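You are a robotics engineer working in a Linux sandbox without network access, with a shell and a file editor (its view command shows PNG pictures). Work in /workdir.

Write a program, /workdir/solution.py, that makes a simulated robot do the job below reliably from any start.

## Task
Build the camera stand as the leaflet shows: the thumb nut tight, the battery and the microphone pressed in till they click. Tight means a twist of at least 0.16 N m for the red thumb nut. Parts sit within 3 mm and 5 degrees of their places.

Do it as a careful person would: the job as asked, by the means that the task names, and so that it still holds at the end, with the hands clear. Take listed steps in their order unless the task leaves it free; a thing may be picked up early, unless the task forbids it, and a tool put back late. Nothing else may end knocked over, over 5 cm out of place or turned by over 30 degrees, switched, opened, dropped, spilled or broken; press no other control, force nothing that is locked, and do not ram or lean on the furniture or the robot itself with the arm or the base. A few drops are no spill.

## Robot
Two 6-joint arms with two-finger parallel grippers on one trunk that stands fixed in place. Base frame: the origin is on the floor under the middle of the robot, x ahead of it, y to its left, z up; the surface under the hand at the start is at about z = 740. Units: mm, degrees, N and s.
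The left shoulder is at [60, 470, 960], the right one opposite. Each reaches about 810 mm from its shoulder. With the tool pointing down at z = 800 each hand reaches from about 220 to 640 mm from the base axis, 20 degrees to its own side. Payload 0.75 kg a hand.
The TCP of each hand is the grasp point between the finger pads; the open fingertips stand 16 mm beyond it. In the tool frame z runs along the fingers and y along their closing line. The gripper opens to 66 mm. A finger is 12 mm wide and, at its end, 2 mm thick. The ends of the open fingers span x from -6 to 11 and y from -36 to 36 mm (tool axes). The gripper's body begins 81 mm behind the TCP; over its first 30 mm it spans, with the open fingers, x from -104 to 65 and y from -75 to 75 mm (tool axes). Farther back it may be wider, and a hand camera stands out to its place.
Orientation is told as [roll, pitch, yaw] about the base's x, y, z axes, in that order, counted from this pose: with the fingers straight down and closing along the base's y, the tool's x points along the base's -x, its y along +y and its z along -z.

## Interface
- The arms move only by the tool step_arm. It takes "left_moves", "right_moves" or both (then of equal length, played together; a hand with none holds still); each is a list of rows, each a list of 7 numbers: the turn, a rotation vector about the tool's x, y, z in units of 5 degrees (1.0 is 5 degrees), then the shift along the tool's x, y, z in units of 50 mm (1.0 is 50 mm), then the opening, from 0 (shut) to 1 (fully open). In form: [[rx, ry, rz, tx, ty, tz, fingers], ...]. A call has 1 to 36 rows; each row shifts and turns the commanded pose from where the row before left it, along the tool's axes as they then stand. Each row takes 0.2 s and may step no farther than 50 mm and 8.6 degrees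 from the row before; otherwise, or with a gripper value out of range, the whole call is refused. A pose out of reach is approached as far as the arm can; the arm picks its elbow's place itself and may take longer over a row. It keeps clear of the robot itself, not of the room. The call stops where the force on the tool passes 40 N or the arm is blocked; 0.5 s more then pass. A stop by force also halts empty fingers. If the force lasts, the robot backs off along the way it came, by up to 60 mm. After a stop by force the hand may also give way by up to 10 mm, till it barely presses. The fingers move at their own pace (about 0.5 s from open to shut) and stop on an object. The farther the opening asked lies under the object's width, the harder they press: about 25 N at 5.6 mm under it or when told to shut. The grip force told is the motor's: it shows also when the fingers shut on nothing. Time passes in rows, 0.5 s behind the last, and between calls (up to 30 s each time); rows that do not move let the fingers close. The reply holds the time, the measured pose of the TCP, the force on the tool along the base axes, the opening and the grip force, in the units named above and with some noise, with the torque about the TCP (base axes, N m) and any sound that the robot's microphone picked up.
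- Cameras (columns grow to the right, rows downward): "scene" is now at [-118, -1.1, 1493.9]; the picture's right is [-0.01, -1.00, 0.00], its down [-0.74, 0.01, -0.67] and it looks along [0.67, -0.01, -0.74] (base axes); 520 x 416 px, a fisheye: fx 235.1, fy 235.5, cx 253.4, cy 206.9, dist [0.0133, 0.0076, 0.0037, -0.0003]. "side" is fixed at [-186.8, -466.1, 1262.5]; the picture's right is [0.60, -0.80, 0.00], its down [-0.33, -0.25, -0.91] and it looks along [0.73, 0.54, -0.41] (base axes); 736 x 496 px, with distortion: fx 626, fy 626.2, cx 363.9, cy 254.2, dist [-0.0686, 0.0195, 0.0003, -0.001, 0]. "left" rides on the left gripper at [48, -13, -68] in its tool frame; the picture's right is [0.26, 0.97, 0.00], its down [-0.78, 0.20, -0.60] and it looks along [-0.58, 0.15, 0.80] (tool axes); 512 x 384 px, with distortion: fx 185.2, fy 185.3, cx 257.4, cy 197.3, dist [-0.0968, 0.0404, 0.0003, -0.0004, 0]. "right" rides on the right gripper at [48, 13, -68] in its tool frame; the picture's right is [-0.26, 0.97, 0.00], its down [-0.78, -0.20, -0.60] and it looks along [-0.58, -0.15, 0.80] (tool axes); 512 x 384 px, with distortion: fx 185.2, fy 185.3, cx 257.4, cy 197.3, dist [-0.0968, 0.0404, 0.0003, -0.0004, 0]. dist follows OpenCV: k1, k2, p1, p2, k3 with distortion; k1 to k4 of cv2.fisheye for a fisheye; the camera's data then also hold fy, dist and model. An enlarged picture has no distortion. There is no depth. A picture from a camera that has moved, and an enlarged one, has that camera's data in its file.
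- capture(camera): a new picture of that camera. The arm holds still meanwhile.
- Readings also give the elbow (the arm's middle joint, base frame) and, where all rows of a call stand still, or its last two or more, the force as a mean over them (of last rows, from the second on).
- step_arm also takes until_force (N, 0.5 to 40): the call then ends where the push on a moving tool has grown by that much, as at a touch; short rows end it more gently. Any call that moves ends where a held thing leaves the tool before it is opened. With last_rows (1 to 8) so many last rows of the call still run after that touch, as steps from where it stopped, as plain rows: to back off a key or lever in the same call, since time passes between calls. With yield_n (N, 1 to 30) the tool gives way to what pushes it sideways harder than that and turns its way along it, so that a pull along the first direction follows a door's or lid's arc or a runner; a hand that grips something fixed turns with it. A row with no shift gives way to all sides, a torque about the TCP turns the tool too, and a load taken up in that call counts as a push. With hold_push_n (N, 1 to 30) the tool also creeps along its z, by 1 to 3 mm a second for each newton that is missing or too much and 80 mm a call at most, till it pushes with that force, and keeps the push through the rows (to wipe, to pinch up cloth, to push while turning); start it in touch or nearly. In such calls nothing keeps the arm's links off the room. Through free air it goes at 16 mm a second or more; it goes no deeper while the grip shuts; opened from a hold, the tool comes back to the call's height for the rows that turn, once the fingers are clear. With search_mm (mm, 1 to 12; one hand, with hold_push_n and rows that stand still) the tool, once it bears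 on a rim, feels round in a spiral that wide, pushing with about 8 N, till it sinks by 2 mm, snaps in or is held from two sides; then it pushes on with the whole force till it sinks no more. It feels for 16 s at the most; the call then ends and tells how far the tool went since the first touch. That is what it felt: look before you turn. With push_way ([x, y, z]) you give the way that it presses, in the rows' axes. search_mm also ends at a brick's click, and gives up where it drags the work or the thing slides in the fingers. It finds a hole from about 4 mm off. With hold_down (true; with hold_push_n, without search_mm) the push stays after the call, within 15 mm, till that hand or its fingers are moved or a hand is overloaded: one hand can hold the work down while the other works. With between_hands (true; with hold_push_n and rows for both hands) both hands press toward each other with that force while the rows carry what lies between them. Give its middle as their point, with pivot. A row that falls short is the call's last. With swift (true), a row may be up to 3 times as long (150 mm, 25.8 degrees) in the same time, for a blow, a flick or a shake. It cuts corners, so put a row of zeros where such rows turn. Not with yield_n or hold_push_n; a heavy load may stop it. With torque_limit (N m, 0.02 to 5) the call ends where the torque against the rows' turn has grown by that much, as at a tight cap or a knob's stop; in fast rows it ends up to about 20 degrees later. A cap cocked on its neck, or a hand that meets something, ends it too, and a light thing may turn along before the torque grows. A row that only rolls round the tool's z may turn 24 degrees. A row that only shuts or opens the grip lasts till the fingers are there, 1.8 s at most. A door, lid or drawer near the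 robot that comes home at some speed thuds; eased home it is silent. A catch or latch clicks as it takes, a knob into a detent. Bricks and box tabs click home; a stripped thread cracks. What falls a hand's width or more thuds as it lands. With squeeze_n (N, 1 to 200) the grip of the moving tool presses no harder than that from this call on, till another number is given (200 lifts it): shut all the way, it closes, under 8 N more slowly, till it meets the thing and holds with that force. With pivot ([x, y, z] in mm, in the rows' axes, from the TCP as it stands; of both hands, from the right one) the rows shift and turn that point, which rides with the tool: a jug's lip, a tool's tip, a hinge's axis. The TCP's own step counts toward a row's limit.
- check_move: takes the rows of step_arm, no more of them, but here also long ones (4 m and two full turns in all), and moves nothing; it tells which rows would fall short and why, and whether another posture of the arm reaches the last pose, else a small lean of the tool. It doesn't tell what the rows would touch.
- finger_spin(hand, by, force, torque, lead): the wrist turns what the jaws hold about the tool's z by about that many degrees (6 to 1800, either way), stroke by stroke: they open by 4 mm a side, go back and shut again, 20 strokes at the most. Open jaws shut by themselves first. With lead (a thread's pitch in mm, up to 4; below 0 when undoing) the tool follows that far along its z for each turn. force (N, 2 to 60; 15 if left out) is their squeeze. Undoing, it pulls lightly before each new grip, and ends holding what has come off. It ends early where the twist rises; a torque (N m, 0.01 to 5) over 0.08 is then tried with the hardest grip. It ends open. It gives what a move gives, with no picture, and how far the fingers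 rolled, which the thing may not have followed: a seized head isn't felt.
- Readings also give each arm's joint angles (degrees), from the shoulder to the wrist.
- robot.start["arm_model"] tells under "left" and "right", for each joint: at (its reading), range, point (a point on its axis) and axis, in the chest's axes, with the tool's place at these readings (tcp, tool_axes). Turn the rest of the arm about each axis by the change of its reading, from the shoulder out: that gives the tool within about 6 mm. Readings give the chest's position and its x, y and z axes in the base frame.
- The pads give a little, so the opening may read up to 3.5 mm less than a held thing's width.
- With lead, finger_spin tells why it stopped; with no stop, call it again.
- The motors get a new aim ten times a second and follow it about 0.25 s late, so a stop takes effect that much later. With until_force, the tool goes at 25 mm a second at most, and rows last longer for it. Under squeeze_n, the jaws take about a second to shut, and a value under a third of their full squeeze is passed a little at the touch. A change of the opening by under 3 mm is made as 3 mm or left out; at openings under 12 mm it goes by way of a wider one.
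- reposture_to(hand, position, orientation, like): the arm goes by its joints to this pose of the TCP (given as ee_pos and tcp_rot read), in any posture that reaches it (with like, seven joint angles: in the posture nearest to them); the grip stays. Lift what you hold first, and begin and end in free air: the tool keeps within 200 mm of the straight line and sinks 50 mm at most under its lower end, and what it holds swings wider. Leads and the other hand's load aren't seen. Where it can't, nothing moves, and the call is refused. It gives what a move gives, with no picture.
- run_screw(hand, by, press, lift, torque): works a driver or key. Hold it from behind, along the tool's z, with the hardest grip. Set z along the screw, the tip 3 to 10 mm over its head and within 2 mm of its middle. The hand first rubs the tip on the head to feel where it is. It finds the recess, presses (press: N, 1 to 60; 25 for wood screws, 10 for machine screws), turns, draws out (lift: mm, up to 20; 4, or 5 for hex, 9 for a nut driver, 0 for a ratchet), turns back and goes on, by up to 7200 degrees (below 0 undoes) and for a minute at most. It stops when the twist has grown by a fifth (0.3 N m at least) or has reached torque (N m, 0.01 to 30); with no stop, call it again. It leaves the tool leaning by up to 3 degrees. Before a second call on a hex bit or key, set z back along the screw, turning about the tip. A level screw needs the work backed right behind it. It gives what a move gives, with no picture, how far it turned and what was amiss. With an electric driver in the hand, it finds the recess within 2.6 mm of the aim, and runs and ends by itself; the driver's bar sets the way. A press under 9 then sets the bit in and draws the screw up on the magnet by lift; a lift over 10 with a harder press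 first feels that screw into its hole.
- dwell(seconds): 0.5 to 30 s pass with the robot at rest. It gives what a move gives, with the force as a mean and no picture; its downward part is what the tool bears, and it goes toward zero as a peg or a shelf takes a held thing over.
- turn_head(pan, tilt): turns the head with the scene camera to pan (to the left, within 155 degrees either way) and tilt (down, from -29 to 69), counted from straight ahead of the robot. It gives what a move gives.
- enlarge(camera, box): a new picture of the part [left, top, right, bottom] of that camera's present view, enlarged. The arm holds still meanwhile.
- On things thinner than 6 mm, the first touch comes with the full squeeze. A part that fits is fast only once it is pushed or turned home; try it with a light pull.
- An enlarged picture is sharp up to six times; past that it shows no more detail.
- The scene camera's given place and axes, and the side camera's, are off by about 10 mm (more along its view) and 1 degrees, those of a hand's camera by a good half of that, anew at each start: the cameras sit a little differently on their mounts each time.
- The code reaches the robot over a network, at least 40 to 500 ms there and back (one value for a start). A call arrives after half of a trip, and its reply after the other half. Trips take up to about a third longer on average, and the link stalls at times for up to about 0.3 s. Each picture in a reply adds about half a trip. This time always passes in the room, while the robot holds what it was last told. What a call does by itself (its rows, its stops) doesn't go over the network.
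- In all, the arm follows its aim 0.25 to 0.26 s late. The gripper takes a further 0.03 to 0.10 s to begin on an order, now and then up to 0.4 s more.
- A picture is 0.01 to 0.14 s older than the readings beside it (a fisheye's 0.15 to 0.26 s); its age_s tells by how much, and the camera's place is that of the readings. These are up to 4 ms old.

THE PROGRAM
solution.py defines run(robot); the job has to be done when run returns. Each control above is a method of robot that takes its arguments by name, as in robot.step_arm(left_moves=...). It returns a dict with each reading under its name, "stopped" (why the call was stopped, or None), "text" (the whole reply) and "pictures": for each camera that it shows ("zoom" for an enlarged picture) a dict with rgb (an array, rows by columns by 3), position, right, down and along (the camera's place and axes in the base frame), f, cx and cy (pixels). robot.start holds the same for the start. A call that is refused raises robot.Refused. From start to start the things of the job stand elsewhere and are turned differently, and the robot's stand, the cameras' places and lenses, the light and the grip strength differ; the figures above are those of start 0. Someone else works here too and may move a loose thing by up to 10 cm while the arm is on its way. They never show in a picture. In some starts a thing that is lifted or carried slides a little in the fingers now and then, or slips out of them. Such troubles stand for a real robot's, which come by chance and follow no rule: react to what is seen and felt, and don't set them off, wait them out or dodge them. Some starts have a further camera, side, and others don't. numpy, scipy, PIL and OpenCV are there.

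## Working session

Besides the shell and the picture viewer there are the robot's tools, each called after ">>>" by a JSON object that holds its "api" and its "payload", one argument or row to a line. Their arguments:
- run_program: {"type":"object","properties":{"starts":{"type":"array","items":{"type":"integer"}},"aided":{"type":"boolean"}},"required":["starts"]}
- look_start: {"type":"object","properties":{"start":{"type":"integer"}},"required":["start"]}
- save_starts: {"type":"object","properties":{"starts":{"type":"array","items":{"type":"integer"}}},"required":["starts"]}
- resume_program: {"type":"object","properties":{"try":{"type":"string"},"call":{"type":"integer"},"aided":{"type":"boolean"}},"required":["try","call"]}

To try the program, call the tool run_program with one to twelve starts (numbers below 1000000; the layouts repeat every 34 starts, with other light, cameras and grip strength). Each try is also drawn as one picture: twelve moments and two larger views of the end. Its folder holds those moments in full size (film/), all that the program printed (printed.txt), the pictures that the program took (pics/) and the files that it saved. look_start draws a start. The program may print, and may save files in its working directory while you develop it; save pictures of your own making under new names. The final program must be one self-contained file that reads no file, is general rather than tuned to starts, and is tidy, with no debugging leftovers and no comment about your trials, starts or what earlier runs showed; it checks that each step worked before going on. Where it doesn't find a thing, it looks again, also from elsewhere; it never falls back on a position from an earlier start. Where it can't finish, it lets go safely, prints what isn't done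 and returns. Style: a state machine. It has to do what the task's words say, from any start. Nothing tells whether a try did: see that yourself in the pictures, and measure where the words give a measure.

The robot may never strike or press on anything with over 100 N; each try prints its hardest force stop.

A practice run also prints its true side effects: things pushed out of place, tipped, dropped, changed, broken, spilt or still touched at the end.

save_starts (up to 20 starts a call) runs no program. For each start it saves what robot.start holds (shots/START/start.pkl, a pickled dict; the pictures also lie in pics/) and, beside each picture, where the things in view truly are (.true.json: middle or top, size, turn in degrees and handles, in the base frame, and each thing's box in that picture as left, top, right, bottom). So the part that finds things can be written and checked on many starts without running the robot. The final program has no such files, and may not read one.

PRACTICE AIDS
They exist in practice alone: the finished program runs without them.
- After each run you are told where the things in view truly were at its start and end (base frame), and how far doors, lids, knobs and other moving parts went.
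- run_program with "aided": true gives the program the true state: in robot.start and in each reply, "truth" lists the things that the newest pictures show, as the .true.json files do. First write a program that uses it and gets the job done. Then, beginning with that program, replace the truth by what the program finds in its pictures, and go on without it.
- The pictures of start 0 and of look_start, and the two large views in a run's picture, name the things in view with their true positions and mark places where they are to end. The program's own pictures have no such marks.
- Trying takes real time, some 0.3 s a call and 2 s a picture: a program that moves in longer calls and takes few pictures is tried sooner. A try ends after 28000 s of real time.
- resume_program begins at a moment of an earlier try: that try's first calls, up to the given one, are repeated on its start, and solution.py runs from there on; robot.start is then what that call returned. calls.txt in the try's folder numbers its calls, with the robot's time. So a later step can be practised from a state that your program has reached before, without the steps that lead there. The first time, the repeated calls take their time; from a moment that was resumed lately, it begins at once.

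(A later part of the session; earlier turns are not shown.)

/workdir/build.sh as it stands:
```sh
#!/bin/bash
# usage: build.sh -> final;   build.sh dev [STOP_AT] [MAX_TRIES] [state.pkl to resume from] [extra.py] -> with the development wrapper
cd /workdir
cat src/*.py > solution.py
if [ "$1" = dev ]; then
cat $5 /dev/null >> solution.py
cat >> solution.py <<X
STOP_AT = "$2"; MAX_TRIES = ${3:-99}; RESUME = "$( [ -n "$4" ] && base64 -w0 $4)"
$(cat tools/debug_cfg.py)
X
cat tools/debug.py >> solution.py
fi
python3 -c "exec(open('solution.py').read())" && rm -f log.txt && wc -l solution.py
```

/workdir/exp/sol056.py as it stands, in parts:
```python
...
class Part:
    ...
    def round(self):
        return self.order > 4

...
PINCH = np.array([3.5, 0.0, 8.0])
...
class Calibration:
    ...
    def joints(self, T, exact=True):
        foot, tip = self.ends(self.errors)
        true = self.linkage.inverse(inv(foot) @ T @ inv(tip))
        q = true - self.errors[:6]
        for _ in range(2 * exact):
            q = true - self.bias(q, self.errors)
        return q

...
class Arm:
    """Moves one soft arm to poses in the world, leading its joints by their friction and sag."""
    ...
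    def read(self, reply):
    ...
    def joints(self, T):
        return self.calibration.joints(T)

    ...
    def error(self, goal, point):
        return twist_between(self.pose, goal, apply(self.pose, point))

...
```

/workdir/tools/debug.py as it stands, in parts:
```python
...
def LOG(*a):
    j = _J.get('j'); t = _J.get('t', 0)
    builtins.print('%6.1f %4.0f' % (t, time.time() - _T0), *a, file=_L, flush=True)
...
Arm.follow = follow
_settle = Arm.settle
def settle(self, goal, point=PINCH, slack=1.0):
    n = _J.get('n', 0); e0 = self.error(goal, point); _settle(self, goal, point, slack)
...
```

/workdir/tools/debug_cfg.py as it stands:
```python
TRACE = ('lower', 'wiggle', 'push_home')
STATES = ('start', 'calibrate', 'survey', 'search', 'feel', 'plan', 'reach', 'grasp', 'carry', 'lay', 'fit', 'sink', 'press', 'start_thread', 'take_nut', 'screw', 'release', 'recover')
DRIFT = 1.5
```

>>> {"api": "run_program", "payload": {
  "starts": [3000,3001,3002,3003,3004,3005,3006,3007,3008,3009,3010,3011]
}}

```text
start 3000: the program ran to its end; ended at 1463 s after 682 calls; force stops 0; side effects: none; picture: runs/056_start3000/film.png
truly, at the start (base frame, mm): square column middle [548.0, 472.0, 836.0], turned -90.0 degrees; black arm middle [471.0, 345.0, 767.0], turned 0.0 degrees; steel counterweight middle [313.0, -136.0, 758.0], turned -45.0 degrees; ring light middle [535.0, -115.0, 758.0], turned -90.0 degrees; blue camera middle [348.0, 105.0, 770.0], turned -134.0 degrees; orange battery middle [360.0, 481.0, 762.0], turned 69.0 degrees; red thumb nut middle [504.0, -361.0, 747.0], turned -23.0 degrees; microphone middle [368.0, -250.0, 761.0], turned -108.0 degrees; steel foot middle [468.0, 113.0, 771.0], turned -90.0 degrees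; project board middle [473.0, 110.0, 759.0], turned -90.0 degrees
truly, at the end (base frame, mm): square column middle [469.0, 154.0, 846.0], turned -90.0 degrees; black arm middle [470.0, 102.0, 916.0], turned -89.0 degrees; steel counterweight middle [469.0, 214.0, 921.0], turned -9.0 degrees; ring light middle [471.0, 44.0, 913.0], turned -143.0 degrees; blue camera middle [471.0, 43.0, 912.0], turned 91.0 degrees; orange battery middle [469.0, 217.0, 772.0], turned 90.0 degrees; red thumb nut middle [470.0, 153.0, 929.0], turned 157.0 degrees; microphone middle [471.0, 42.0, 950.0], turned -98.0 degrees

start 3001: the program ran to its end; ended at 1543 s after 762 calls; force stops 0; side effects: none; picture: runs/056_start3001/film.png
truly, at the start (base frame, mm): square column middle [598.0, 472.0, 836.0], turned -90.0 degrees; black arm middle [521.0, 345.0, 767.0], turned 0.0 degrees; steel counterweight middle [526.0, -302.0, 757.0], turned 105.0 degrees; ring light middle [585.0, -115.0, 758.0], turned -90.0 degrees; blue camera middle [548.0, -230.0, 770.0], turned 13.0 degrees; orange battery middle [349.0, 193.0, 757.0], turned 21.0 degrees; red thumb nut middle [399.0, 17.0, 756.0], turned -63.0 degrees; microphone middle [720.0, -267.0, 752.0], turned 145.0 degrees; steel foot middle [518.0, 113.0, 771.0], turned -90.0 degrees; project board middle [523.0, 110.0, 759.0], turned -90.0 degrees
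truly, at the end (base frame, mm): square column middle [519.0, 154.0, 846.0], turned -90.0 degrees; black arm middle [519.0, 102.0, 916.0], turned -89.0 degrees; steel counterweight middle [518.0, 214.0, 921.0], turned 118.0 degrees; ring light middle [520.0, 43.0, 913.0], turned -85.0 degrees; blue camera middle [520.0, 43.0, 912.0], turned 91.0 degrees; orange battery middle [518.0, 217.0, 772.0], turned 90.0 degrees; red thumb nut middle [519.0, 153.0, 929.0], turned -84.0 degrees; microphone middle [520.0, 42.0, 950.0], turned 159.0 degrees
Setback: the arm is not where it was.
Setback: the microphone lies otherwise than it seemed.
Setback: the microphone lies otherwise than it seemed.

start 3002: the program ran to its end; ended at 1539 s after 682 calls; force stops 0; side effects: none; picture: runs/056_start3002/film.png
truly, at the start (base frame, mm): square column middle [548.0, 422.0, 836.0], turned -90.0 degrees; black arm middle [471.0, 295.0, 767.0], turned 0.0 degrees; steel counterweight middle [291.0, -281.0, 752.0], turned 129.0 degrees; ring light middle [535.0, -165.0, 758.0], turned -90.0 degrees; blue camera middle [359.0, -259.0, 770.0], turned -85.0 degrees; orange battery middle [356.0, 158.0, 762.0], turned 113.0 degrees; red thumb nut middle [366.0, 71.0, 756.0], turned -162.0 degrees; microphone middle [346.0, -193.0, 761.0], turned 118.0 degrees; steel foot middle [468.0, 63.0, 771.0], turned -90.0 degrees; project board middle [473.0, 60.0, 759.0], turned -90.0 degrees
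truly, at the end (base frame, mm): square column middle [469.0, 104.0, 846.0], turned 0.0 degrees; black arm middle [469.0, 52.0, 916.0], turned -90.0 degrees; steel counterweight middle [469.0, 164.0, 921.0], turned 100.0 degrees; ring light middle [469.0, -7.0, 913.0], turned -162.0 degrees; blue camera middle [469.0, -7.0, 912.0], turned 90.0 degrees; orange battery middle [469.0, 167.0, 772.0], turned -90.0 degrees; red thumb nut middle [469.0, 102.0, 929.0], turned -123.0 degrees; microphone middle [469.0, -9.0, 950.0], turned -88.0 degrees
Setback: the left arm was stopped: stopped in row 7 (left hand): the held thing left the tool; the commanded pose is now the measured one.

start 3003: the program ran to its end; ended at 1415 s after 713 calls; force stops 0; side effects: none; picture: runs/056_start3003/film.png
truly, at the start (base frame, mm): square column middle [548.0, 472.0, 836.0], turned -90.0 degrees; black arm middle [401.0, 361.0, 767.0], turned -173.0 degrees; steel counterweight middle [499.0, -262.0, 761.0], turned 148.0 degrees; ring light middle [535.0, -115.0, 758.0], turned -90.0 degrees; blue camera middle [330.0, -339.0, 761.0], turned 10.0 degrees; orange battery middle [466.0, 524.0, 758.0], turned -168.0 degrees; red thumb nut middle [695.0, -192.0, 747.0], turned 23.0 degrees; microphone middle [341.0, -22.0, 761.0], turned 71.0 degrees; steel foot middle [468.0, 113.0, 771.0], turned -90.0 degrees; project board middle [473.0, 110.0, 759.0], turned -90.0 degrees
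truly, at the end (base frame, mm): square column middle [469.0, 154.0, 846.0], turned -90.0 degrees; black arm middle [469.0, 102.0, 916.0], turned -90.0 degrees; steel counterweight middle [469.0, 214.0, 921.0], turned 56.0 degrees; ring light middle [469.0, 43.0, 913.0], turned -99.0 degrees; blue camera middle [470.0, 43.0, 912.0], turned 90.0 degrees; orange battery middle [469.0, 217.0, 772.0], turned -90.0 degrees; red thumb nut middle [469.0, 152.0, 929.0], turned 77.0 degrees; microphone middle [470.0, 42.0, 950.0], turned -77.0 degrees

start 3004: the program ran to its end; ended at 1580 s after 799 calls; force stops 0; side effects: none; picture: runs/056_start3004/film.png
truly, at the start (base frame, mm): square column middle [548.0, 472.0, 836.0], turned -90.0 degrees; black arm middle [414.0, 359.0, 767.0], turned 7.0 degrees; steel counterweight middle [400.0, -279.0, 761.0], turned -27.0 degrees; ring light middle [535.0, -115.0, 758.0], turned -90.0 degrees; blue camera middle [300.0, -201.0, 761.0], turned 167.0 degrees; orange battery middle [663.0, 393.0, 753.0], turned -83.0 degrees; red thumb nut middle [512.0, -324.0, 747.0], turned 178.0 degrees; microphone middle [725.0, -213.0, 752.0], turned 14.0 degrees; steel foot middle [468.0, 113.0, 771.0], turned -90.0 degrees; project board middle [473.0, 110.0, 759.0], turned -90.0 degrees
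truly, at the end (base frame, mm): square column middle [469.0, 154.0, 846.0], turned -90.0 degrees; black arm middle [471.0, 102.0, 916.0], turned -89.0 degrees; steel counterweight middle [469.0, 214.0, 921.0], turned -37.0 degrees; ring light middle [472.0, 43.0, 913.0], turned -101.0 degrees; blue camera middle [472.0, 43.0, 913.0], turned 91.0 degrees; orange battery middle [468.0, 217.0, 772.0], turned -89.0 degrees; red thumb nut middle [470.0, 153.0, 929.0], turned -38.0 degrees; microphone middle [473.0, 42.0, 950.0], turned 69.0 degrees
Setback: the counterweight has slid too far in the jaws.
Setback: the right arm was stopped: stopped in row 5 (right hand): the held thing left the tool; the commanded pose is now the measured one.

start 3005: the program ran to its end; ended at 1367 s after 683 calls; force stops 0; side effects: none; picture: runs/056_start3005/film.png
truly, at the start (base frame, mm): square column middle [548.0, 422.0, 836.0], turned -90.0 degrees; black arm middle [386.0, 316.0, 767.0], turned 179.0 degrees; steel counterweight middle [512.0, -412.0, 752.0], turned -118.0 degrees; ring light middle [498.0, -177.0, 758.0], turned 75.0 degrees; blue camera middle [346.0, 47.0, 770.0], turned 30.0 degrees; orange battery middle [463.0, 434.0, 762.0], turned -136.0 degrees; red thumb nut middle [353.0, -140.0, 756.0], turned 86.0 degrees; microphone middle [671.0, -341.0, 752.0], turned 164.0 degrees; steel foot middle [468.0, 63.0, 771.0], turned -90.0 degrees; project board middle [473.0, 60.0, 759.0], turned -90.0 degrees
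truly, at the end (base frame, mm): square column middle [469.0, 104.0, 846.0], turned 90.0 degrees; black arm middle [469.0, 52.0, 916.0], turned -89.0 degrees; steel counterweight middle [469.0, 164.0, 921.0], turned -55.0 degrees; ring light middle [469.0, -6.0, 913.0], turned -7.0 degrees; blue camera middle [470.0, -7.0, 912.0], turned 91.0 degrees; orange battery middle [469.0, 167.0, 772.0], turned 90.0 degrees; red thumb nut middle [469.0, 103.0, 929.0], turned 127.0 degrees; microphone middle [471.0, -8.0, 950.0], turned 158.0 degrees

start 3006: the program ran to its end; ended at 1665 s after 750 calls; force stops 0; side effects: none; picture: runs/056_start3006/film.png
truly, at the start (base frame, mm): square column middle [598.0, 372.0, 836.0], turned -90.0 degrees; black arm middle [521.0, 245.0, 767.0], turned 0.0 degrees; steel counterweight middle [450.0, -321.0, 761.0], turned -131.0 degrees; ring light middle [612.0, -212.0, 758.0], turned -113.0 degrees; blue camera middle [351.0, -129.0, 761.0], turned -31.0 degrees; orange battery middle [399.0, 365.0, 762.0], turned -62.0 degrees; red thumb nut middle [476.0, -384.0, 756.0], turned 95.0 degrees; microphone middle [678.0, -410.0, 752.0], turned -107.0 degrees; steel foot middle [518.0, 13.0, 771.0], turned -90.0 degrees; project board middle [523.0, 10.0, 759.0], turned -90.0 degrees
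truly, at the end (base frame, mm): square column middle [518.0, 54.0, 846.0], turned 0.0 degrees; black arm middle [519.0, 2.0, 916.0], turned -89.0 degrees; steel counterweight middle [518.0, 114.0, 921.0], turned 114.0 degrees; ring light middle [520.0, -57.0, 913.0], turned -154.0 degrees; blue camera middle [520.0, -58.0, 912.0], turned 91.0 degrees; orange battery middle [518.0, 117.0, 772.0], turned 90.0 degrees; red thumb nut middle [518.0, 52.0, 929.0], turned 41.0 degrees; microphone middle [520.0, -59.0, 950.0], turned -124.0 degrees

start 3007: the program ran to its end; ended at 1627 s after 760 calls; force stops 0; side effects: none; picture: runs/056_start3007/film.png
truly, at the start (base frame, mm): square column middle [598.0, 422.0, 836.0], turned -90.0 degrees; black arm middle [521.0, 295.0, 767.0], turned 0.0 degrees; steel counterweight middle [590.0, -375.0, 752.0], turned -45.0 degrees; ring light middle [531.0, -236.0, 758.0], turned 51.0 degrees; blue camera middle [696.0, -329.0, 761.0], turned 49.0 degrees; orange battery middle [337.0, 216.0, 753.0], turned 177.0 degrees; red thumb nut middle [343.0, 9.0, 747.0], turned 125.0 degrees; microphone middle [332.0, -235.0, 752.0], turned 128.0 degrees; steel foot middle [518.0, 63.0, 771.0], turned -90.0 degrees; project board middle [523.0, 60.0, 759.0], turned -90.0 degrees
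truly, at the end (base frame, mm): square column middle [518.0, 104.0, 846.0], turned -90.0 degrees; black arm middle [519.0, 52.0, 916.0], turned -90.0 degrees; steel counterweight middle [519.0, 165.0, 921.0], turned -56.0 degrees; ring light middle [519.0, -7.0, 913.0], turned 143.0 degrees; blue camera middle [519.0, -7.0, 912.0], turned 90.0 degrees; orange battery middle [518.0, 167.0, 772.0], turned -90.0 degrees; red thumb nut middle [519.0, 103.0, 929.0], turned 104.0 degrees; microphone middle [520.0, -8.0, 950.0], turned -102.0 degrees
Setback: the counterweight is not where it was.

start 3008: the program ran to its end; ended at 1410 s after 734 calls; force stops 0; side effects: none; picture: runs/056_start3008/film.png
truly, at the start (base frame, mm): square column middle [598.0, 422.0, 836.0], turned -90.0 degrees; black arm middle [521.0, 295.0, 767.0], turned 0.0 degrees; steel counterweight middle [474.0, -202.0, 761.0], turned -54.0 degrees; ring light middle [624.0, -192.0, 758.0], turned -114.0 degrees; blue camera middle [356.0, 28.0, 761.0], turned -179.0 degrees; orange battery middle [369.0, 137.0, 761.0], turned -136.0 degrees; red thumb nut middle [375.0, -120.0, 756.0], turned 158.0 degrees; microphone middle [385.0, -275.0, 761.0], turned -74.0 degrees; steel foot middle [518.0, 63.0, 771.0], turned -90.0 degrees; project board middle [523.0, 60.0, 759.0], turned -90.0 degrees
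truly, at the end (base frame, mm): square column middle [519.0, 104.0, 846.0], turned -90.0 degrees; black arm middle [519.0, 52.0, 916.0], turned -90.0 degrees; steel counterweight middle [518.0, 164.0, 921.0], turned 9.0 degrees; ring light middle [519.0, -7.0, 913.0], turned -59.0 degrees; blue camera middle [520.0, -7.0, 912.0], turned -90.0 degrees; orange battery middle [518.0, 167.0, 772.0], turned 90.0 degrees; red thumb nut middle [519.0, 103.0, 929.0], turned -131.0 degrees; microphone middle [520.0, -8.0, 950.0], turned -90.0 degrees
Setback: something is in the way of the left hand.

start 3009: the program ran to its end; ended at 1927 s after 859 calls; force stops 0; side effects: none; picture: runs/056_start3009/film.png
truly, at the start (base frame, mm): square column middle [598.0, 422.0, 836.0], turned -90.0 degrees; black arm middle [521.0, 295.0, 767.0], turned 0.0 degrees; steel counterweight middle [378.0, -64.0, 761.0], turned 125.0 degrees; ring light middle [592.0, -173.0, 758.0], turned 96.0 degrees; blue camera middle [482.0, -362.0, 761.0], turned 47.0 degrees; orange battery middle [529.0, 444.0, 762.0], turned -52.0 degrees; red thumb nut middle [559.0, -396.0, 747.0], turned -173.0 degrees; microphone middle [653.0, -289.0, 761.0], turned 171.0 degrees; steel foot middle [518.0, 63.0, 771.0], turned -90.0 degrees; project board middle [523.0, 60.0, 759.0], turned -90.0 degrees
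truly, at the end (base frame, mm): square column middle [519.0, 104.0, 846.0], turned -90.0 degrees; black arm middle [520.0, 52.0, 916.0], turned -89.0 degrees; steel counterweight middle [519.0, 164.0, 921.0], turned 83.0 degrees; ring light middle [521.0, -7.0, 913.0], turned 33.0 degrees; blue camera middle [521.0, -7.0, 912.0], turned 91.0 degrees; orange battery middle [518.0, 167.0, 772.0], turned -90.0 degrees; red thumb nut middle [519.0, 103.0, 929.0], turned -71.0 degrees; microphone middle [521.0, -8.0, 950.0], turned -162.0 degrees
Setback: the left arm was stopped: stopped in row 6 (left hand): the held thing left the tool; the commanded pose is now the measured one.
Setback: the right arm was stopped: stopped in row 7 (right hand): the held thing left the tool; the commanded pose is now the measured one.
Setback: something is in the way of the left hand.
Setback: the left arm was stopped: stopped in row 36 (left hand): the arm was blocked; the commanded pose is now the measured one.
Setback: something is in the way of the left hand.
Setback: the ring light is not where it was.

start 3010: the program ran to its end; ended at 1527 s after 757 calls; force stops 0; side effects: none; picture: runs/056_start3010/film.png
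truly, at the start (base frame, mm): square column middle [598.0, 372.0, 836.0], turned -90.0 degrees; black arm middle [476.0, 259.0, 767.0], turned 180.0 degrees; steel counterweight middle [724.0, -323.0, 752.0], turned 86.0 degrees; ring light middle [575.0, -224.0, 758.0], turned -166.0 degrees; blue camera middle [346.0, -77.0, 761.0], turned 170.0 degrees; orange battery middle [405.0, 144.0, 762.0], turned 140.0 degrees; red thumb nut middle [350.0, -239.0, 747.0], turned 10.0 degrees; microphone middle [539.0, -424.0, 752.0], turned -95.0 degrees; steel foot middle [518.0, 13.0, 771.0], turned -90.0 degrees; project board middle [523.0, 10.0, 759.0], turned -90.0 degrees
truly, at the end (base frame, mm): square column middle [519.0, 54.0, 846.0], turned -90.0 degrees; black arm middle [520.0, 2.0, 916.0], turned -90.0 degrees; steel counterweight middle [520.0, 114.0, 921.0], turned 28.0 degrees; ring light middle [520.0, -57.0, 913.0], turned -135.0 degrees; blue camera middle [521.0, -57.0, 912.0], turned -90.0 degrees; orange battery middle [519.0, 117.0, 772.0], turned -90.0 degrees; red thumb nut middle [520.0, 53.0, 929.0], turned -90.0 degrees; microphone middle [521.0, -58.0, 950.0], turned -106.0 degrees
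Setback: the thumb nut is not where it was.

start 3011: the program ran to its end; ended at 1459 s after 723 calls; force stops 0; side effects: none; picture: runs/056_start3011/film.png
truly, at the start (base frame, mm): square column middle [548.0, 322.0, 836.0], turned -90.0 degrees; black arm middle [471.0, 195.0, 767.0], turned 0.0 degrees; steel counterweight middle [289.0, -317.0, 752.0], turned 180.0 degrees; ring light middle [535.0, -265.0, 758.0], turned -90.0 degrees; blue camera middle [589.0, -89.0, 770.0], turned 121.0 degrees; orange battery middle [664.0, 317.0, 753.0], turned -9.0 degrees; red thumb nut middle [288.0, -125.0, 747.0], turned -69.0 degrees; microphone middle [299.0, -249.0, 752.0], turned -1.0 degrees; steel foot middle [468.0, -37.0, 771.0], turned -90.0 degrees; project board middle [473.0, -40.0, 759.0], turned -90.0 degrees
truly, at the end (base frame, mm): square column middle [468.0, 4.0, 846.0], turned -90.0 degrees; black arm middle [470.0, -48.0, 916.0], turned -89.0 degrees; steel counterweight middle [468.0, 65.0, 921.0], turned 122.0 degrees; ring light middle [470.0, -107.0, 913.0], turned 146.0 degrees; blue camera middle [471.0, -107.0, 913.0], turned 91.0 degrees; orange battery middle [468.0, 67.0, 772.0], turned -90.0 degrees; red thumb nut middle [469.0, 3.0, 929.0], turned -34.0 degrees; microphone middle [471.0, -108.0, 950.0], turned 166.0 degrees
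```

```bash
cd /workdir; cat runs/056_start3009/printed.txt; grep -v "s step_arm$\|s enlarge$" runs/056_start3009/calls.txt | head -70; echo; grep -v "s step_arm$\|s enlarge$" runs/056_start3008/calls.txt | head -50
```

```text
Setback: the left arm was stopped: stopped in row 6 (left hand): the held thing left the tool; the commanded pose is now the measured one.
Setback: the right arm was stopped: stopped in row 7 (right hand): the held thing left the tool; the commanded pose is now the measured one.
Setback: something is in the way of the left hand.
Setback: the left arm was stopped: stopped in row 36 (left hand): the arm was blocked; the commanded pose is now the measured one.
Setback: something is in the way of the left hand.
Setback: the ring light is not where it was.
1 5.1 s reposture_to
3 13.2 s reposture_to
5 20.3 s turn_head
6 20.7 s capture
40 145.7 s reposture_to
92 244.4 s reposture_to
160 370.2 s reposture_to
185 421.5 s reposture_to
190 454.4 s reposture_to
244 570.1 s reposture_to
260 604.5 s reposture_to
265 621.6 s reposture_to
297 700.1 s reposture_to
347 811.5 s reposture_to
352 825.8 s reposture_to
444 1054.9 s reposture_to
590 1357.9 s reposture_to
650 1476.1 s reposture_to
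666 1522.5 s reposture_to
718 1627.1 s reposture_to
773 1747.5 s reposture_to
809 1828.5 s reposture_to

1 3.8 s reposture_to
3 11.4 s reposture_to
5 19.9 s turn_head
6 20.0 s capture
39 125.0 s reposture_to
96 227.0 s reposture_to
147 310.6 s reposture_to
202 404.0 s reposture_to
373 753.2 s reposture_to
469 925.8 s reposture_to
504 1000.0 s reposture_to
568 1110.2 s reposture_to
627 1216.1 s reposture_to
682 1322.9 s reposture_to
```

View /workdir/runs/056_start3009/film.png

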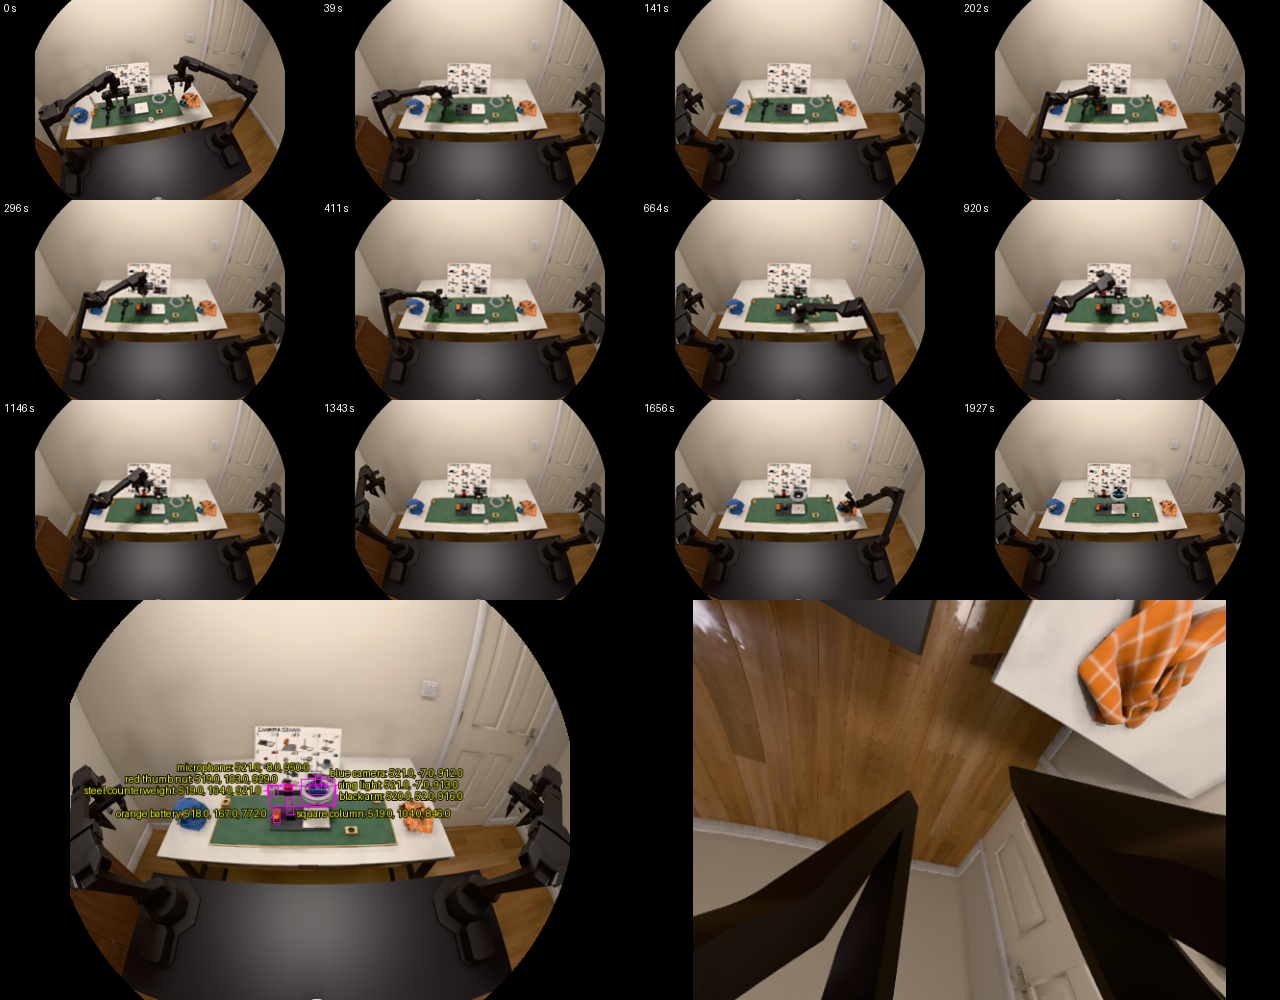

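```bash
cd /workdir && sed -n '340,362p;428,452p' runs/056_start3009/calls.txt | tr '\n' ';'; echo; sed -n '345,380p' runs/056_start3008/calls.txt | tr '\n' ';'; python3 - <<'X'
s=open('tools/debug.py').read()
if 'MOVE FAILED' not in s:
    s=s.replace("_settle = Arm.settle\n","""_mv = Arm.move
def move(self, goal, point=PINCH, slack=1.0):
    q0 = self.q
    try: return _mv(self, goal, point, slack)
    except Setback:
        LOG('  MOVE FAILED', self.name[0], 'error', self.error(goal, point).round(1), 'from', q0.round(1), 'q', self.q.round(1), 'goal q', self.joints(goal).round(1), 'rest', self.rest.round(1), 'trim', self.trim.round(1), 'F', self.force); raise
Arm.move = move
_cmd = Arm.command
def command(self, aims, **k):
    try: return _cmd(self, aims, **k)
    except Setback:
        LOG('  COMMAND STOPPED', self.name[0], 'q', self.q.round(1), 'F', self.force, 'aims', np.array(aims)[::4].round().tolist()); raise
Arm.command = command
_settle = Arm.settle
""")
    open('tools/debug.py','w').write(s)
X
./build.sh dev counterweight
```

```text
340 792.0 s step_arm;341 793.7 s step_arm;342 797.2 s step_arm;343 806.1 s step_arm;344 807.3 s step_arm;345 809.1 s step_arm;346 810.1 s step_arm;347 811.5 s reposture_to;348 818.4 s step_arm;349 818.7 s enlarge;350 819.3 s enlarge;351 819.8 s enlarge;352 825.8 s reposture_to;353 834.1 s step_arm;354 838.2 s step_arm;355 841.6 s step_arm;356 841.9 s enlarge;357 842.4 s enlarge;358 843.0 s enlarge;359 846.9 s step_arm;360 848.6 s step_arm;361 850.9 s step_arm;362 853.1 s step_arm;428 1009.1 s step_arm;429 1011.4 s step_arm;430 1013.7 s step_arm;431 1015.9 s step_arm;432 1017.1 s step_arm;433 1018.8 s step_arm;434 1026.1 s step_arm;435 1028.1 s step_arm;436 1029.4 s step_arm;437 1031.0 s step_arm;438 1034.9 s step_arm;439 1043.3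 s step_arm;440 1047.2 s step_arm;441 1047.5 s enlarge;442 1048.0 s enlarge;443 1048.5 s enlarge;444 1054.9 s reposture_to;445 1063.1 s step_arm;446 1066.9 s step_arm;447 1070.4 s step_arm;448 1070.8 s enlarge;449 1071.2 s enlarge;450 1071.7 s enlarge;451 1075.7 s step_arm;452 1077.3 s step_arm;
345 690.2 s step_arm;346 692.2 s step_arm;347 694.2 s step_arm;348 696.1 s step_arm;349 697.1 s step_arm;350 698.5 s step_arm;351 705.1 s step_arm;352 705.3 s enlarge;353 705.5 s enlarge;354 705.7 s enlarge;355 708.7 s step_arm;356 710.8 s step_arm;357 712.8 s step_arm;358 714.9 s step_arm;359 716.9 s step_arm;360 718.8 s step_arm;361 719.8 s step_arm;362 721.2 s step_arm;363 727.9 s step_arm;364 729.5 s step_arm;365 730.5 s step_arm;366 732.0 s step_arm;367 734.8 s step_arm;368 743.1 s step_arm;369 746.8 s step_arm;370 747.0 s enlarge;371 747.1 s enlarge;372 747.4 s enlarge;373 753.2 s reposture_to;374 761.5 s step_arm;375 764.9 s step_arm;376 768.1 s step_arm;377 768.2 s enlarge;378 768.5 s enlarge;379 768.6 s enlarge;380 772.4 s step_arm;2777 solution.py
```

>>> {"api": "run_program", "payload": {
  "starts": [3009,3008]
}}

```text
start 3009: the program ran to its end; ended at 1171 s after 520 calls; force stops 0; side effects: none; picture: runs/057_start3009/film.png
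truly, at the start (base frame, mm): square column middle [598.0, 422.0, 836.0], turned -90.0 degrees; black arm middle [521.0, 295.0, 767.0], turned 0.0 degrees; steel counterweight middle [378.0, -64.0, 761.0], turned 125.0 degrees; ring light middle [592.0, -173.0, 758.0], turned 96.0 degrees; blue camera middle [482.0, -362.0, 761.0], turned 47.0 degrees; orange battery middle [529.0, 444.0, 762.0], turned -52.0 degrees; red thumb nut middle [559.0, -396.0, 747.0], turned -173.0 degrees; microphone middle [653.0, -289.0, 761.0], turned 171.0 degrees; steel foot middle [518.0, 63.0, 771.0], turned -90.0 degrees; project board middle [523.0, 60.0, 759.0], turned -90.0 degrees
truly, at the end (base frame, mm): square column middle [518.0, 104.0, 846.0], turned -90.0 degrees; black arm middle [517.0, 52.0, 916.0], turned -91.0 degrees; steel counterweight middle [378.0, -64.0, 761.0], turned 125.0 degrees; ring light middle [592.0, -173.0, 758.0], turned 96.0 degrees; blue camera middle [482.0, -362.0, 761.0], turned 47.0 degrees; orange battery middle [518.0, 167.0, 772.0], turned -90.0 degrees; red thumb nut middle [518.0, 103.0, 929.0], turned -40.0 degrees; microphone middle [654.0, -286.0, 761.0], turned 75.0 degrees
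Setback: something is in the way of the left hand.
seated ['foot', 'batt', 'colu', 'arm', 'thum'] tries [0, 1, 1, 1, 4, 0, 0, 0, 0] real 1131

start 3008: the program ran to its end; ended at 903 s after 468 calls; force stops 0; side effects: none; picture: runs/057_start3008/film.png
truly, at the start (base frame, mm): square column middle [598.0, 422.0, 836.0], turned -90.0 degrees; black arm middle [521.0, 295.0, 767.0], turned 0.0 degrees; steel counterweight middle [474.0, -202.0, 761.0], turned -54.0 degrees; ring light middle [624.0, -192.0, 758.0], turned -114.0 degrees; blue camera middle [356.0, 28.0, 761.0], turned -179.0 degrees; orange battery middle [369.0, 137.0, 761.0], turned -136.0 degrees; red thumb nut middle [375.0, -120.0, 756.0], turned 158.0 degrees; microphone middle [385.0, -275.0, 761.0], turned -74.0 degrees; steel foot middle [518.0, 63.0, 771.0], turned -90.0 degrees; project board middle [523.0, 60.0, 759.0], turned -90.0 degrees
truly, at the end (base frame, mm): square column middle [518.0, 104.0, 846.0], turned -90.0 degrees; black arm middle [518.0, 52.0, 916.0], turned -90.0 degrees; steel counterweight middle [474.0, -202.0, 761.0], turned -54.0 degrees; ring light middle [624.0, -192.0, 758.0], turned -114.0 degrees; blue camera middle [356.0, 28.0, 761.0], turned -179.0 degrees; orange battery middle [518.0, 167.0, 772.0], turned 90.0 degrees; red thumb nut middle [518.0, 103.0, 929.0], turned -131.0 degrees; microphone middle [388.0, -274.0, 761.0], turned 15.0 degrees
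seated ['foot', 'batt', 'colu', 'arm', 'thum'] tries [0, 1, 1, 1, 2, 0, 0, 0, 0] real 946
```

```bash
cd /workdir && grep -B22 -A14 "MOVE FAILED" runs/057_start3009/log.txt | cut -c1-260; grep -h "drift" runs/057_*/log.txt | cut -c1-200 | head; grep "move thumb\|stroke" runs/057_start3008/log.txt | cut -c1-180
```

```text
 880.0  829   drift l [ 0.2 -0.3  1.5 -0.1 -0.8  0.4] q [ 50.  49.  38. -32.  87.  85.] range [ 30.  28.  37. -32.  43. -84.] [50. 50. 77. 27. 88. 85.]
 881.9  830   drift l [ 0.1 -0.3  1.5 -0.1 -0.9  0.4] q [ 50.  50.  38. -32.  88.  85.] range [ 50.  49.  39. -32.  87.  85.] [ 50.  49.  39. -32.  87.  85.]
 897.0  852     stroke 1055>905 xyz [-1.8  0.5  2.5] [0.7 2.7 3.2] w 28.9 Mz 15 11 6 9 15 at 
 920.3  879     stroke 905>755 xyz [-2.2  1.2  2.1] [1.2 2.9 3. ] w 28.6 Mz 6 6 6 14 13 at 
 930.5  885 == screw thumb nut call 312
 930.5  889   fit#88 hand[ 0.3  0.1  0.1  0.1 -0.   0.2] scene[ 0.2  0.5 -0.3 -0.  -0.1 -0. ] foot[ 0.2 -0.2  0.   0.   0.  -0.1] batte[-1.  -2.4 -0.7  0.9 -0.3 -0. ] colum[ 0.2 -2.4  0.3  0.8  0.1 -0. ] arm[-0.2 -0.2  0.3  1.2 -0.6  0.2] brd 0.73/0.65 foot 0.
 930.5  889   weigh#89 thumb nut 0.79 [ -5.2  41.7 185. ] t0.9 y-115 moved 3.4 0.8
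 930.5  889   weigh#90 thumb nut 0.79 [ -5.3  41.6 185.1] t0.9 y-115 moved 0.3 0.9
 930.5  890   weigh#91 thumb nut 0.79 [ -5.3  41.6 185.1] t0.9 y-115 moved 0.9 0.8
 930.5  890   at seat: off [ 0.7 -0.3  3.3 -0.4 -0.7  0. ] to turn 755
 949.0  911     stroke 755>605 xyz [-2.8  1.5  0.2] [1.  3.8 0.9] w 28.6 Mz 11 6 2 12 7 at 
 972.5  937     stroke 605>455 xyz [-2.9  2.3 -1.5] [ 1.4  4.6 -0.8] w 28.6 Mz 14 0 6 6 10 at 
1001.0  966     stroke 455>305 xyz [-2.4  0.9  0.4] [1.1 2.8 1.4] w 28.6 Mz 7 7 9 12 13 at 
1011.3  972 == screw thumb nut call 343
1011.3  975   fit#92 hand[ 0.2 -0.1 -0.1  0.1 -0.1  0.2] scene[ 0.1  0.4 -0.2 -0.  -0.1 -0. ] foot[ 0.2 -0.3  0.   0.   0.  -0.2] batte[-0.9 -2.3 -0.7  0.9 -0.3  0.1] colum[ 0.1 -2.4  0.4  0.8  0.   0. ] arm[-0.1 -0.2  0.3  1.  -0.3  0.1] brd 0.75/0.68 foot 0.
1011.3  976   weigh#93 thumb nut 0.79 [ -5.4  41.5 183.4] t0.7 y-115 moved 1.9 0.7
1011.3  976   weigh#94 thumb nut 0.79 [ -5.4  41.4 183.4] t0.7 y-115 moved 0.3 0.7
1011.3  976   weigh#95 thumb nut 0.79 [ -5.4  41.4 183.4] t0.7 y-115 moved 1.0 0.7
1011.3  976   at seat: off [ 0.8 -0.3  1.6 -0.3 -0.7  0. ] to turn 305
1029.4  996     stroke 305>155 xyz [-2.4  1.1  1.7] [1.  2.9 2.5] w 28.4 Mz 10 9 5 8 10 at 
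1039.6 1002   drift l [-0.  -0.2  1.9 -0.1 -1.2  0.3] q [ 50.  49.  39. -32.  87.  85.] range [ 30.  28.  38. -32.  43. -84.] [50. 50. 77. 27. 88. 85.]
1041.4 1003   drift l [ 0.   0.   1.6 -0.1 -0.8  0.6] q [ 50.  49.  38. -32.  87.  85.] range [ 50.  49.  40. -32.  86.  86.] [ 50.  49.  40. -32.  86.  86.]
1041.4 1003   MOVE FAILED l error [-1.   1.6 -8.4  0.6  0.3  0.1] from [ 50.   49.4  38.5 -32.2  87.1  85.1] q [ 50.   49.4  38.3 -32.3  87.   84.9] goal q [ 50.   49.4  39.8 -32.4  86.2  85.5] rest [ 50.   47.9  39.4 -32.6  86.1  85.5] trim [ 0.  -0.   0.1 -0
1041.4 1003 PRINT Setback: something is in the way of the left hand.
1041.4 1003 == recover thumb nut call 354
1048.5 1006 == survey thumb nut call 357
1060.9 1016   weigh#0 ring light 0.85 [  68.9 -233.5    9.1] t0.6 y7 moved 0.6 0.5
1060.9 1016   weigh#0 arm 0.71 [ -4.3  42.4 159.5] t2.6 y-90 moved 2.6 2.6
1060.9 1017   weigh#0 camera 0.54 [ -40.8 -422.5    0.1] t0.9 y48 moved 0.5 1.1
1060.9 1017   weigh#0 battery 0.46 [ -4.5 106.5  19.3] t1.6 y1 moved 0.7 1.8
1060.9 1017   weigh#0 thumb nut 0.60 [ -5.5  41.2 182.9] t0.8 y35 moved 0.3 0.8
1060.9 1018   weigh#0 microphone 0.62 [ 100.8 -342.4   20.4] t89.4 y142 moved 2.5 1.4
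1060.9 1018   weigh#0 counterweight 0.80 [-144.4 -124.8    8.5] t0.5 y0 moved 0.7 0.4
1060.9 1018   survey#96
1060.9 1018 == take_nut thumb nut call 359
1084.5 1028   move thumb nut left cost -4.7  w 30 final tilts 25 25 [ 48.  50.  37. -27.  88.  83.] [ 48.  50.  37. -27.  88.  83.]
1084.5 1028 == screw thumb nut call 363
 691.4  618   drift l [ 0.1 -1.7  3.3  0.2 -1.5  0.6] q [ 53.  56.  16. -34. 104.  79.] range [ 34.  52.  17. -34. 102. -61.] [ 53.  54.  19.  11. 103.  80.]
 695.2  619   drift l [-0.2 -0.1  2.1  0.2 -1.3  0.4] q [ 51.  50.  33. -33.  92.  84.] range [ 51.  49.  22. -33.  91.  81.] [ 53.  53.  35. -33. 100.  84.]
 880.0  829   drift l [ 0.2 -0.3  1.5 -0.1 -0.8  0.4] q [ 50.  49.  38. -32.  87.  85.] range [ 30.  28.  37. -32.  43. -84.] [50. 50. 77. 27. 88. 85.]
 881.9  830   drift l [ 0.1 -0.3  1.5 -0.1 -0.9  0.4] q [ 50.  50.  38. -32.  88.  85.] range [ 50.  49.  39. -32.  87.  85.] [ 50.  49.  39. -32.  87.  85.]
1039.6 1002   drift l [-0.  -0.2  1.9 -0.1 -1.2  0.3] q [ 50.  49.  39. -32.  87.  85.] range [ 30.  28.  38. -32.  43. -84.] [50. 50. 77. 27. 88. 85.]
1041.4 1003   drift l [ 0.   0.   1.6 -0.1 -0.8  0.6] q [ 50.  49.  38. -32.  87.  85.] range [ 50.  49.  40. -32.  86.  86.] [ 50.  49.  40. -32.  86.  86.]
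 422.9  417   move thumb nut left cost 1.5  w 30 final tilts 25 25 [61. 63. 46.  3. 45.  3.] [ 43.  35.  65. -15.  62.  51.]
 505.7  493     stroke 2160>2070 xyz [ 0.1  1.5 -0.1] [0.9 1.8 0.3] w 28.7 Mz 1 6 12 at 
 524.3  503   move thumb nut left cost -4.9  w 30 final tilts 25 25 [ 45.  48.  39. -20.  88.  82.] [ 45.  48.  39. -20.  88.  82.]
 541.0  528     stroke 2070>1925 xyz [-2.6  1.3 -0.1] [0.8 3.1 0.8] w 28.7 Mz 8 0 5 11 13 at 
 562.7  550     stroke 1925>1780 xyz [-0.8  1.   2. ] [0.8 2.  3.2] w 28.7 Mz 10 3 4 8 10 at 
 587.4  576     stroke 1780>1635 xyz [-1.6  1.8 -3.6] [-0.   2.9 -2.6] w 28.5 Mz 7 -3 3 9 11 at 
 610.7  606     stroke 1635>1490 xyz [-2.6  0.9  0.4] [0.7 3.  1.2] w 28.9 Mz 8 4 3 10 12 at 
 631.3  630     stroke 1490>1345 xyz [-2.7  0.9  0.1] [0.3 3.2 1.4] w 28.7 Mz 7 4 7 11 12 at 
 656.1  655     stroke 1345>1200 xyz [-0.9  1.1  1.6] [1.  1.9 2.6] w 28.3 Mz 1 3 5 0 13 at 
 680.7  685     stroke 1200>1055 xyz [-1.5  1.9  0.1] [0.6 2.6 1.3] w 28.7 Mz 4 6 0 10 10 at 
 701.1  708     stroke 1055>910 xyz [-3.   0.8 -1.6] [-0.3  3.3 -0.7] w 28.7 Mz -1 1 3 5 10 at 
 723.0  733     stroke 910>765 xyz [-1.7  0.7  0.3] [1.  2.3 1.5] w 28.9 Mz 6 6 6 8 13 at 
 747.9  763     stroke 765>620 xyz [-2.1  1.7  1.8] [0.7 2.3 3.2] w 28.7 Mz 4 1 3 8 15 at 
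 768.5  786     stroke 620>470 xyz [-1.5  1.8  1.1] [1.1 2.9 1.9] w 28.3 Mz 12 5 5 11 5 at 
 789.3  811     stroke 470>320 xyz [-2.   1.3  0.7] [1.  2.9 1.8] w 28.7 Mz 7 1 5 11 11 at 
 815.1  841     stroke 320>175 xyz [-2.7  1.  -1.2] [ 0.5  3.7 -0.3] w 28.7 Mz 7 -3 6 9 14 at 
 859.6  898     stroke 175>25 xyz [-2.1  0.8 -0.6] [0.9 3.5 0.4] w 28.7 Mz 7 9 8 7 11 4 8 13 1 12 8 11 12 14 16 5 9 12 9 12 10 14 13 15 at 
 883.1  924     stroke 25>-2 xyz [-1.4  0.6 -0.8] [-0.   3.  -0.4] w 28.7 Mz 12 5 8 14 20 21 19 23 27 29 36 at [16.5 18.5 20.5 22.9 25.5]
```

```bash
cd /workdir && awk '$1>560 && $1<885' runs/057_start3009/log.txt | grep -v "weigh#\|fit#" | cut -c1-200; grep -c drift runs/05[45]_*/log.txt | tr '\n' ' '; grep -h drift runs/05[45]_*/log.txt | cut -c1-150 | head -40
```

```text
 564.0  506   held: off [-1.1 -3.4 36.6 -0.6 -0.3 -1.7] target moved [0. 0. 0. 0. 0. 0.] grip [ 0.2  0.3 -0.6  1.4 -0.5  0.8] w 28.6
 564.0  506 == lay thumb nut call 179
 577.5  521     lower z 2.9 0.4 0.4 0.1 0.1 0.3 0.2 | Fz 2 3 5 6 6 7 9
 577.5  521       end [2.  2.  0.2] [ 0.6 -0.4 -0.2] F [-3.4 -5.3  8.7] M [-0.12  0.03 -0.03] w 28.6
 583.9  525 == survey thumb nut call 190
 597.1  539   survey#65
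 597.1  539 == plan thumb nut call 192
 597.1  541   move thumb nut left cost 0.8  w 30 final tilts 15 15 [ 53.  49.  71.   5.  45. -27.] [39. 39. 56. -1. 69. -6.]
 597.1  541 == reach thumb nut call 192
 631.8  561   settle l from [-0.3  0.5 -2.6  0.8  0.3 -0. ] to [-0.1 -0.4 -1.2  0.8  0.4 -0.1] calls 2
 634.2  562   settle l from [-0.2 -0.1  0.3  0.  -0.1  0.1] to [-0.2 -0.1  0.3  0.  -0.1  0.1] calls 0
 634.2  562 == grasp thumb nut call 199
 640.7  567   width 28.6
 640.7  567 == carry thumb nut call 202
 647.0  576   held: off [ 0.8  2.7 36.9 -0.1 -0.1  0.3] target moved [ 0.1 -2.5  0.3  0.7  0.1  0. ] grip [-0.1 -0.3  0.4 -0.2  0.   0. ] w 28.6
 647.0  576 == fit thumb nut call 203
 654.6  584   held: off [ 0.   0.1 15.6  0.2  0.5  0.1] target moved [-0.4  0.3 -0.  -0.1 -0.2 -0. ] grip [-0.5 -0.1  0.  -0.2  0.2  0.1] w 28.6
 654.6  584   settle l from [-0.1 -0.3 -1.  -0.2 -0.5 -0.1] to [-0.1 -0.3 -1.  -0.2 -0.5 -0.1] calls 0
 670.4  601     lower z 16.2 16.1 15.4 9.1 9.2 8.0 8.2 8.2 8.4 8.3 | Fz 1 2 -2 -0 3 5 6 8 11
 670.4  601       end [ 1.6 -0.8  8.3] [-0.3 -0.2  0.1] F [ 5.8 -3.9 10.7] M [0.18 0.31 0.06] w 28.6
 670.4  601 == start_thread thumb nut call 215
 674.7  608     stroke 2160>2105 xyz [ 0.1 -0.2 -0.2] [ 0.3 -0.2 -0.1] w 28.6 Mz 5 9 at 
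 681.7  613 == take_nut thumb nut call 220
 691.4  618   drift l [ 0.1 -1.7  3.3  0.2 -1.5  0.6] q [ 53.  56.  16. -34. 104.  79.] range [ 34.  52.  17. -34. 102. -61.] [ 53.  54.  19.  11. 103.  80.]
 695.2  619   drift l [-0.2 -0.1  2.1  0.2 -1.3  0.4] q [ 51.  50.  33. -33.  92.  84.] range [ 51.  49.  22. -33.  91.  81.] [ 53.  53.  35. -33. 100.  84.]
 695.2  619   move thumb nut left cost -4.9  w 30 final tilts 30 30 [ 50.  49.  39. -32.  87.  85.] [ 50.  49.  39. -32.  87.  85.]
 695.2  619 == screw thumb nut call 223
 695.2  623   at seat: off [-0.4 -0.   8.1 -0.1  0.9  0. ] to turn 2105
 714.6  645     stroke 2105>1955 xyz [-1.7  1.4  0.7] [0.8 2.3 1.3] w 28.6 Mz 12 7 2 12 10 at 
 739.5  674     stroke 1955>1805 xyz [-2.2  1.   1.8] [0.8 2.9 2.6] w 28.9 Mz 9 8 4 8 10 at 
 762.8  701     stroke 1805>1655 xyz [-2.3  1.5 -1.2] [ 0.6  3.2 -0.4] w 28.6 Mz 10 10 3 7 12 at 
 773.0  707 == screw thumb nut call 252
 773.0  711   at seat: off [ 0.3 -0.1  6.5 -0.3 -0.8  0. ] to turn 1655
 789.6  733     stroke 1655>1505 xyz [-1.8  0.   2.4] [1.1 2.5 3.4] w 28.6 Mz 12 8 2 5 14 at 
 814.9  762     stroke 1505>1355 xyz [-2.   0.6  1.2] [0.8 2.9 2.2] w 28.9 Mz 14 8 4 11 12 at 
 841.5  790     stroke 1355>1205 xyz [-2.5  1.7 -0.7] [1.2 3.5 0.3] w 28.6 Mz 12 6 5 8 12 at 
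 851.6  797 == screw thumb nut call 282
 851.6  801   at seat: off [ 0.4 -0.2  4.8 -0.3 -0.7 -0. ] to turn 1205
 869.9  823     stroke 1205>1055 xyz [-2.6  1.1  0.8] [1.2 3.5 1.5] w 28.6 Mz 11 8 4 10 5 at 
 880.0  829   drift l [ 0.2 -0.3  1.5 -0.1 -0.8  0.4] q [ 50.  49.  38. -32.  87.  85.] range [ 30.  28.  37. -32.  43. -84.] [50. 50. 77. 27. 88. 85.]
 881.9  830   drift l [ 0.1 -0.3  1.5 -0.1 -0.9  0.4] q [ 50.  50.  38. -32.  88.  85.] range [ 50.  49.  39. -32.  87.  85.] [ 50.  49.  39. -32.  87.  85.]
runs/054_start1025/log.txt:0 runs/054_start1036/log.txt:0 runs/054_start1039/log.txt:0 runs/054_start1042/log.txt:1 runs/054_start1044/log.txt:2 runs/054_start1047/log.txt:2 runs/054_start1053/log.txt:0 runs/054_start1059/log.txt:0 runs/055_start1025/log.txt:0 runs/055_start1975/log.txt:0 runs/055_start1977/log.txt:0 runs/055_start1978/log.txt:4 runs/055_start1979/log.txt:0 runs/055_start1983/log.txt:0 runs/055_start1991/log.txt:0 runs/055_start1992/log.txt:2 runs/055_start1996/log.txt:0 runs/055_start2005/log.txt:0 1015.0 1332   drift l [ 0.1  0.6 -3.6  0.1  2.4  0.1] q [ 41.  52.  19.   1. 110.  51.] range [41. 46. 16.  1. 94. 51.] [ 41.  53.  40.   1. 112.  51.
 757.2 1077   drift l [ 0.  -0.7  1.7 -0.  -0.8  0.7] q [ 63.  52.  39. -46.  79.  80.] range [ 37.  29.  38. -46.  23. -85.] [63. 53. 83. 43. 80. 81.
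 832.6 1142   drift l [ 0.  -0.2  1.6  0.  -0.7  0.2] q [ 63.  52.  40. -46.  79.  81.] range [ 63.  52.  41. -46.  78.  81.] [ 63.  52.  41. -46.  78
1002.1 1255   drift l [ 0.4 -4.   6.3  0.2 -3.1  0.4] q [ 38.  51.  19.  -1. 114.   7.] range [38. 41. 25. -1. 95.  7.] [ 38.  47.  48.  -1. 111.   7.
1010.6 1266   drift l [-80.4 -58.4  53.4   1.8  -1.2  -9.8] q [35. 33. 62. -2. 89. 10.] range [-45. -26.  19.  -1.  88.   0.] [ 38.  51. 115.   0. 114
 926.3 1138   drift l [-0.   1.2 -2.   0.6  0.5 -0.8] q [ 56.  48.  48. -41.  63.  74.] range [ 34.  36.  41. -41.  30. -64.] [56. 52. 71. 42. 69. 74.
 948.6 1163   drift l [-0.2  1.1 -1.8  0.5  0.4 -0.5] q [ 56.  47.  49. -41.  62.  74.] range [ 34.  36.  39. -41.  29. -64.] [56. 53. 71. 42. 70. 74.
 950.5 1164   drift l [-0.1  1.2 -2.3  0.8  0.6 -1.5] q [ 56.  48.  49. -42.  63.  75.] range [ 56.  49.  47. -41.  63.  74.] [ 56.  49.  47. -41.  63
 981.5 1202   drift l [-0.1  1.1 -2.   0.8  0.5 -1. ] q [ 56.  48.  48. -42.  63.  75.] range [ 34.  36.  41. -41.  29. -65.] [56. 52. 71. 42. 69. 74.
 751.3  972   drift l [-0.1  1.8 -4.4 -0.1  2.5 -0.1] q [ 29.  50.  21.   3. 112.  45.] range [29. 42. 16.  3. 96. 44.] [ 29.  51.  45.   3. 115.  45.
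1079.9 1336   drift l [ 0.1 -1.1  1.8 -0.1 -0.7  0.4] q [ 27.  42.  35.   6. 103.  80.] range [27. 39. 36.  6. 89. 79.] [ 28.  41.  52.   6. 102.  80.
```

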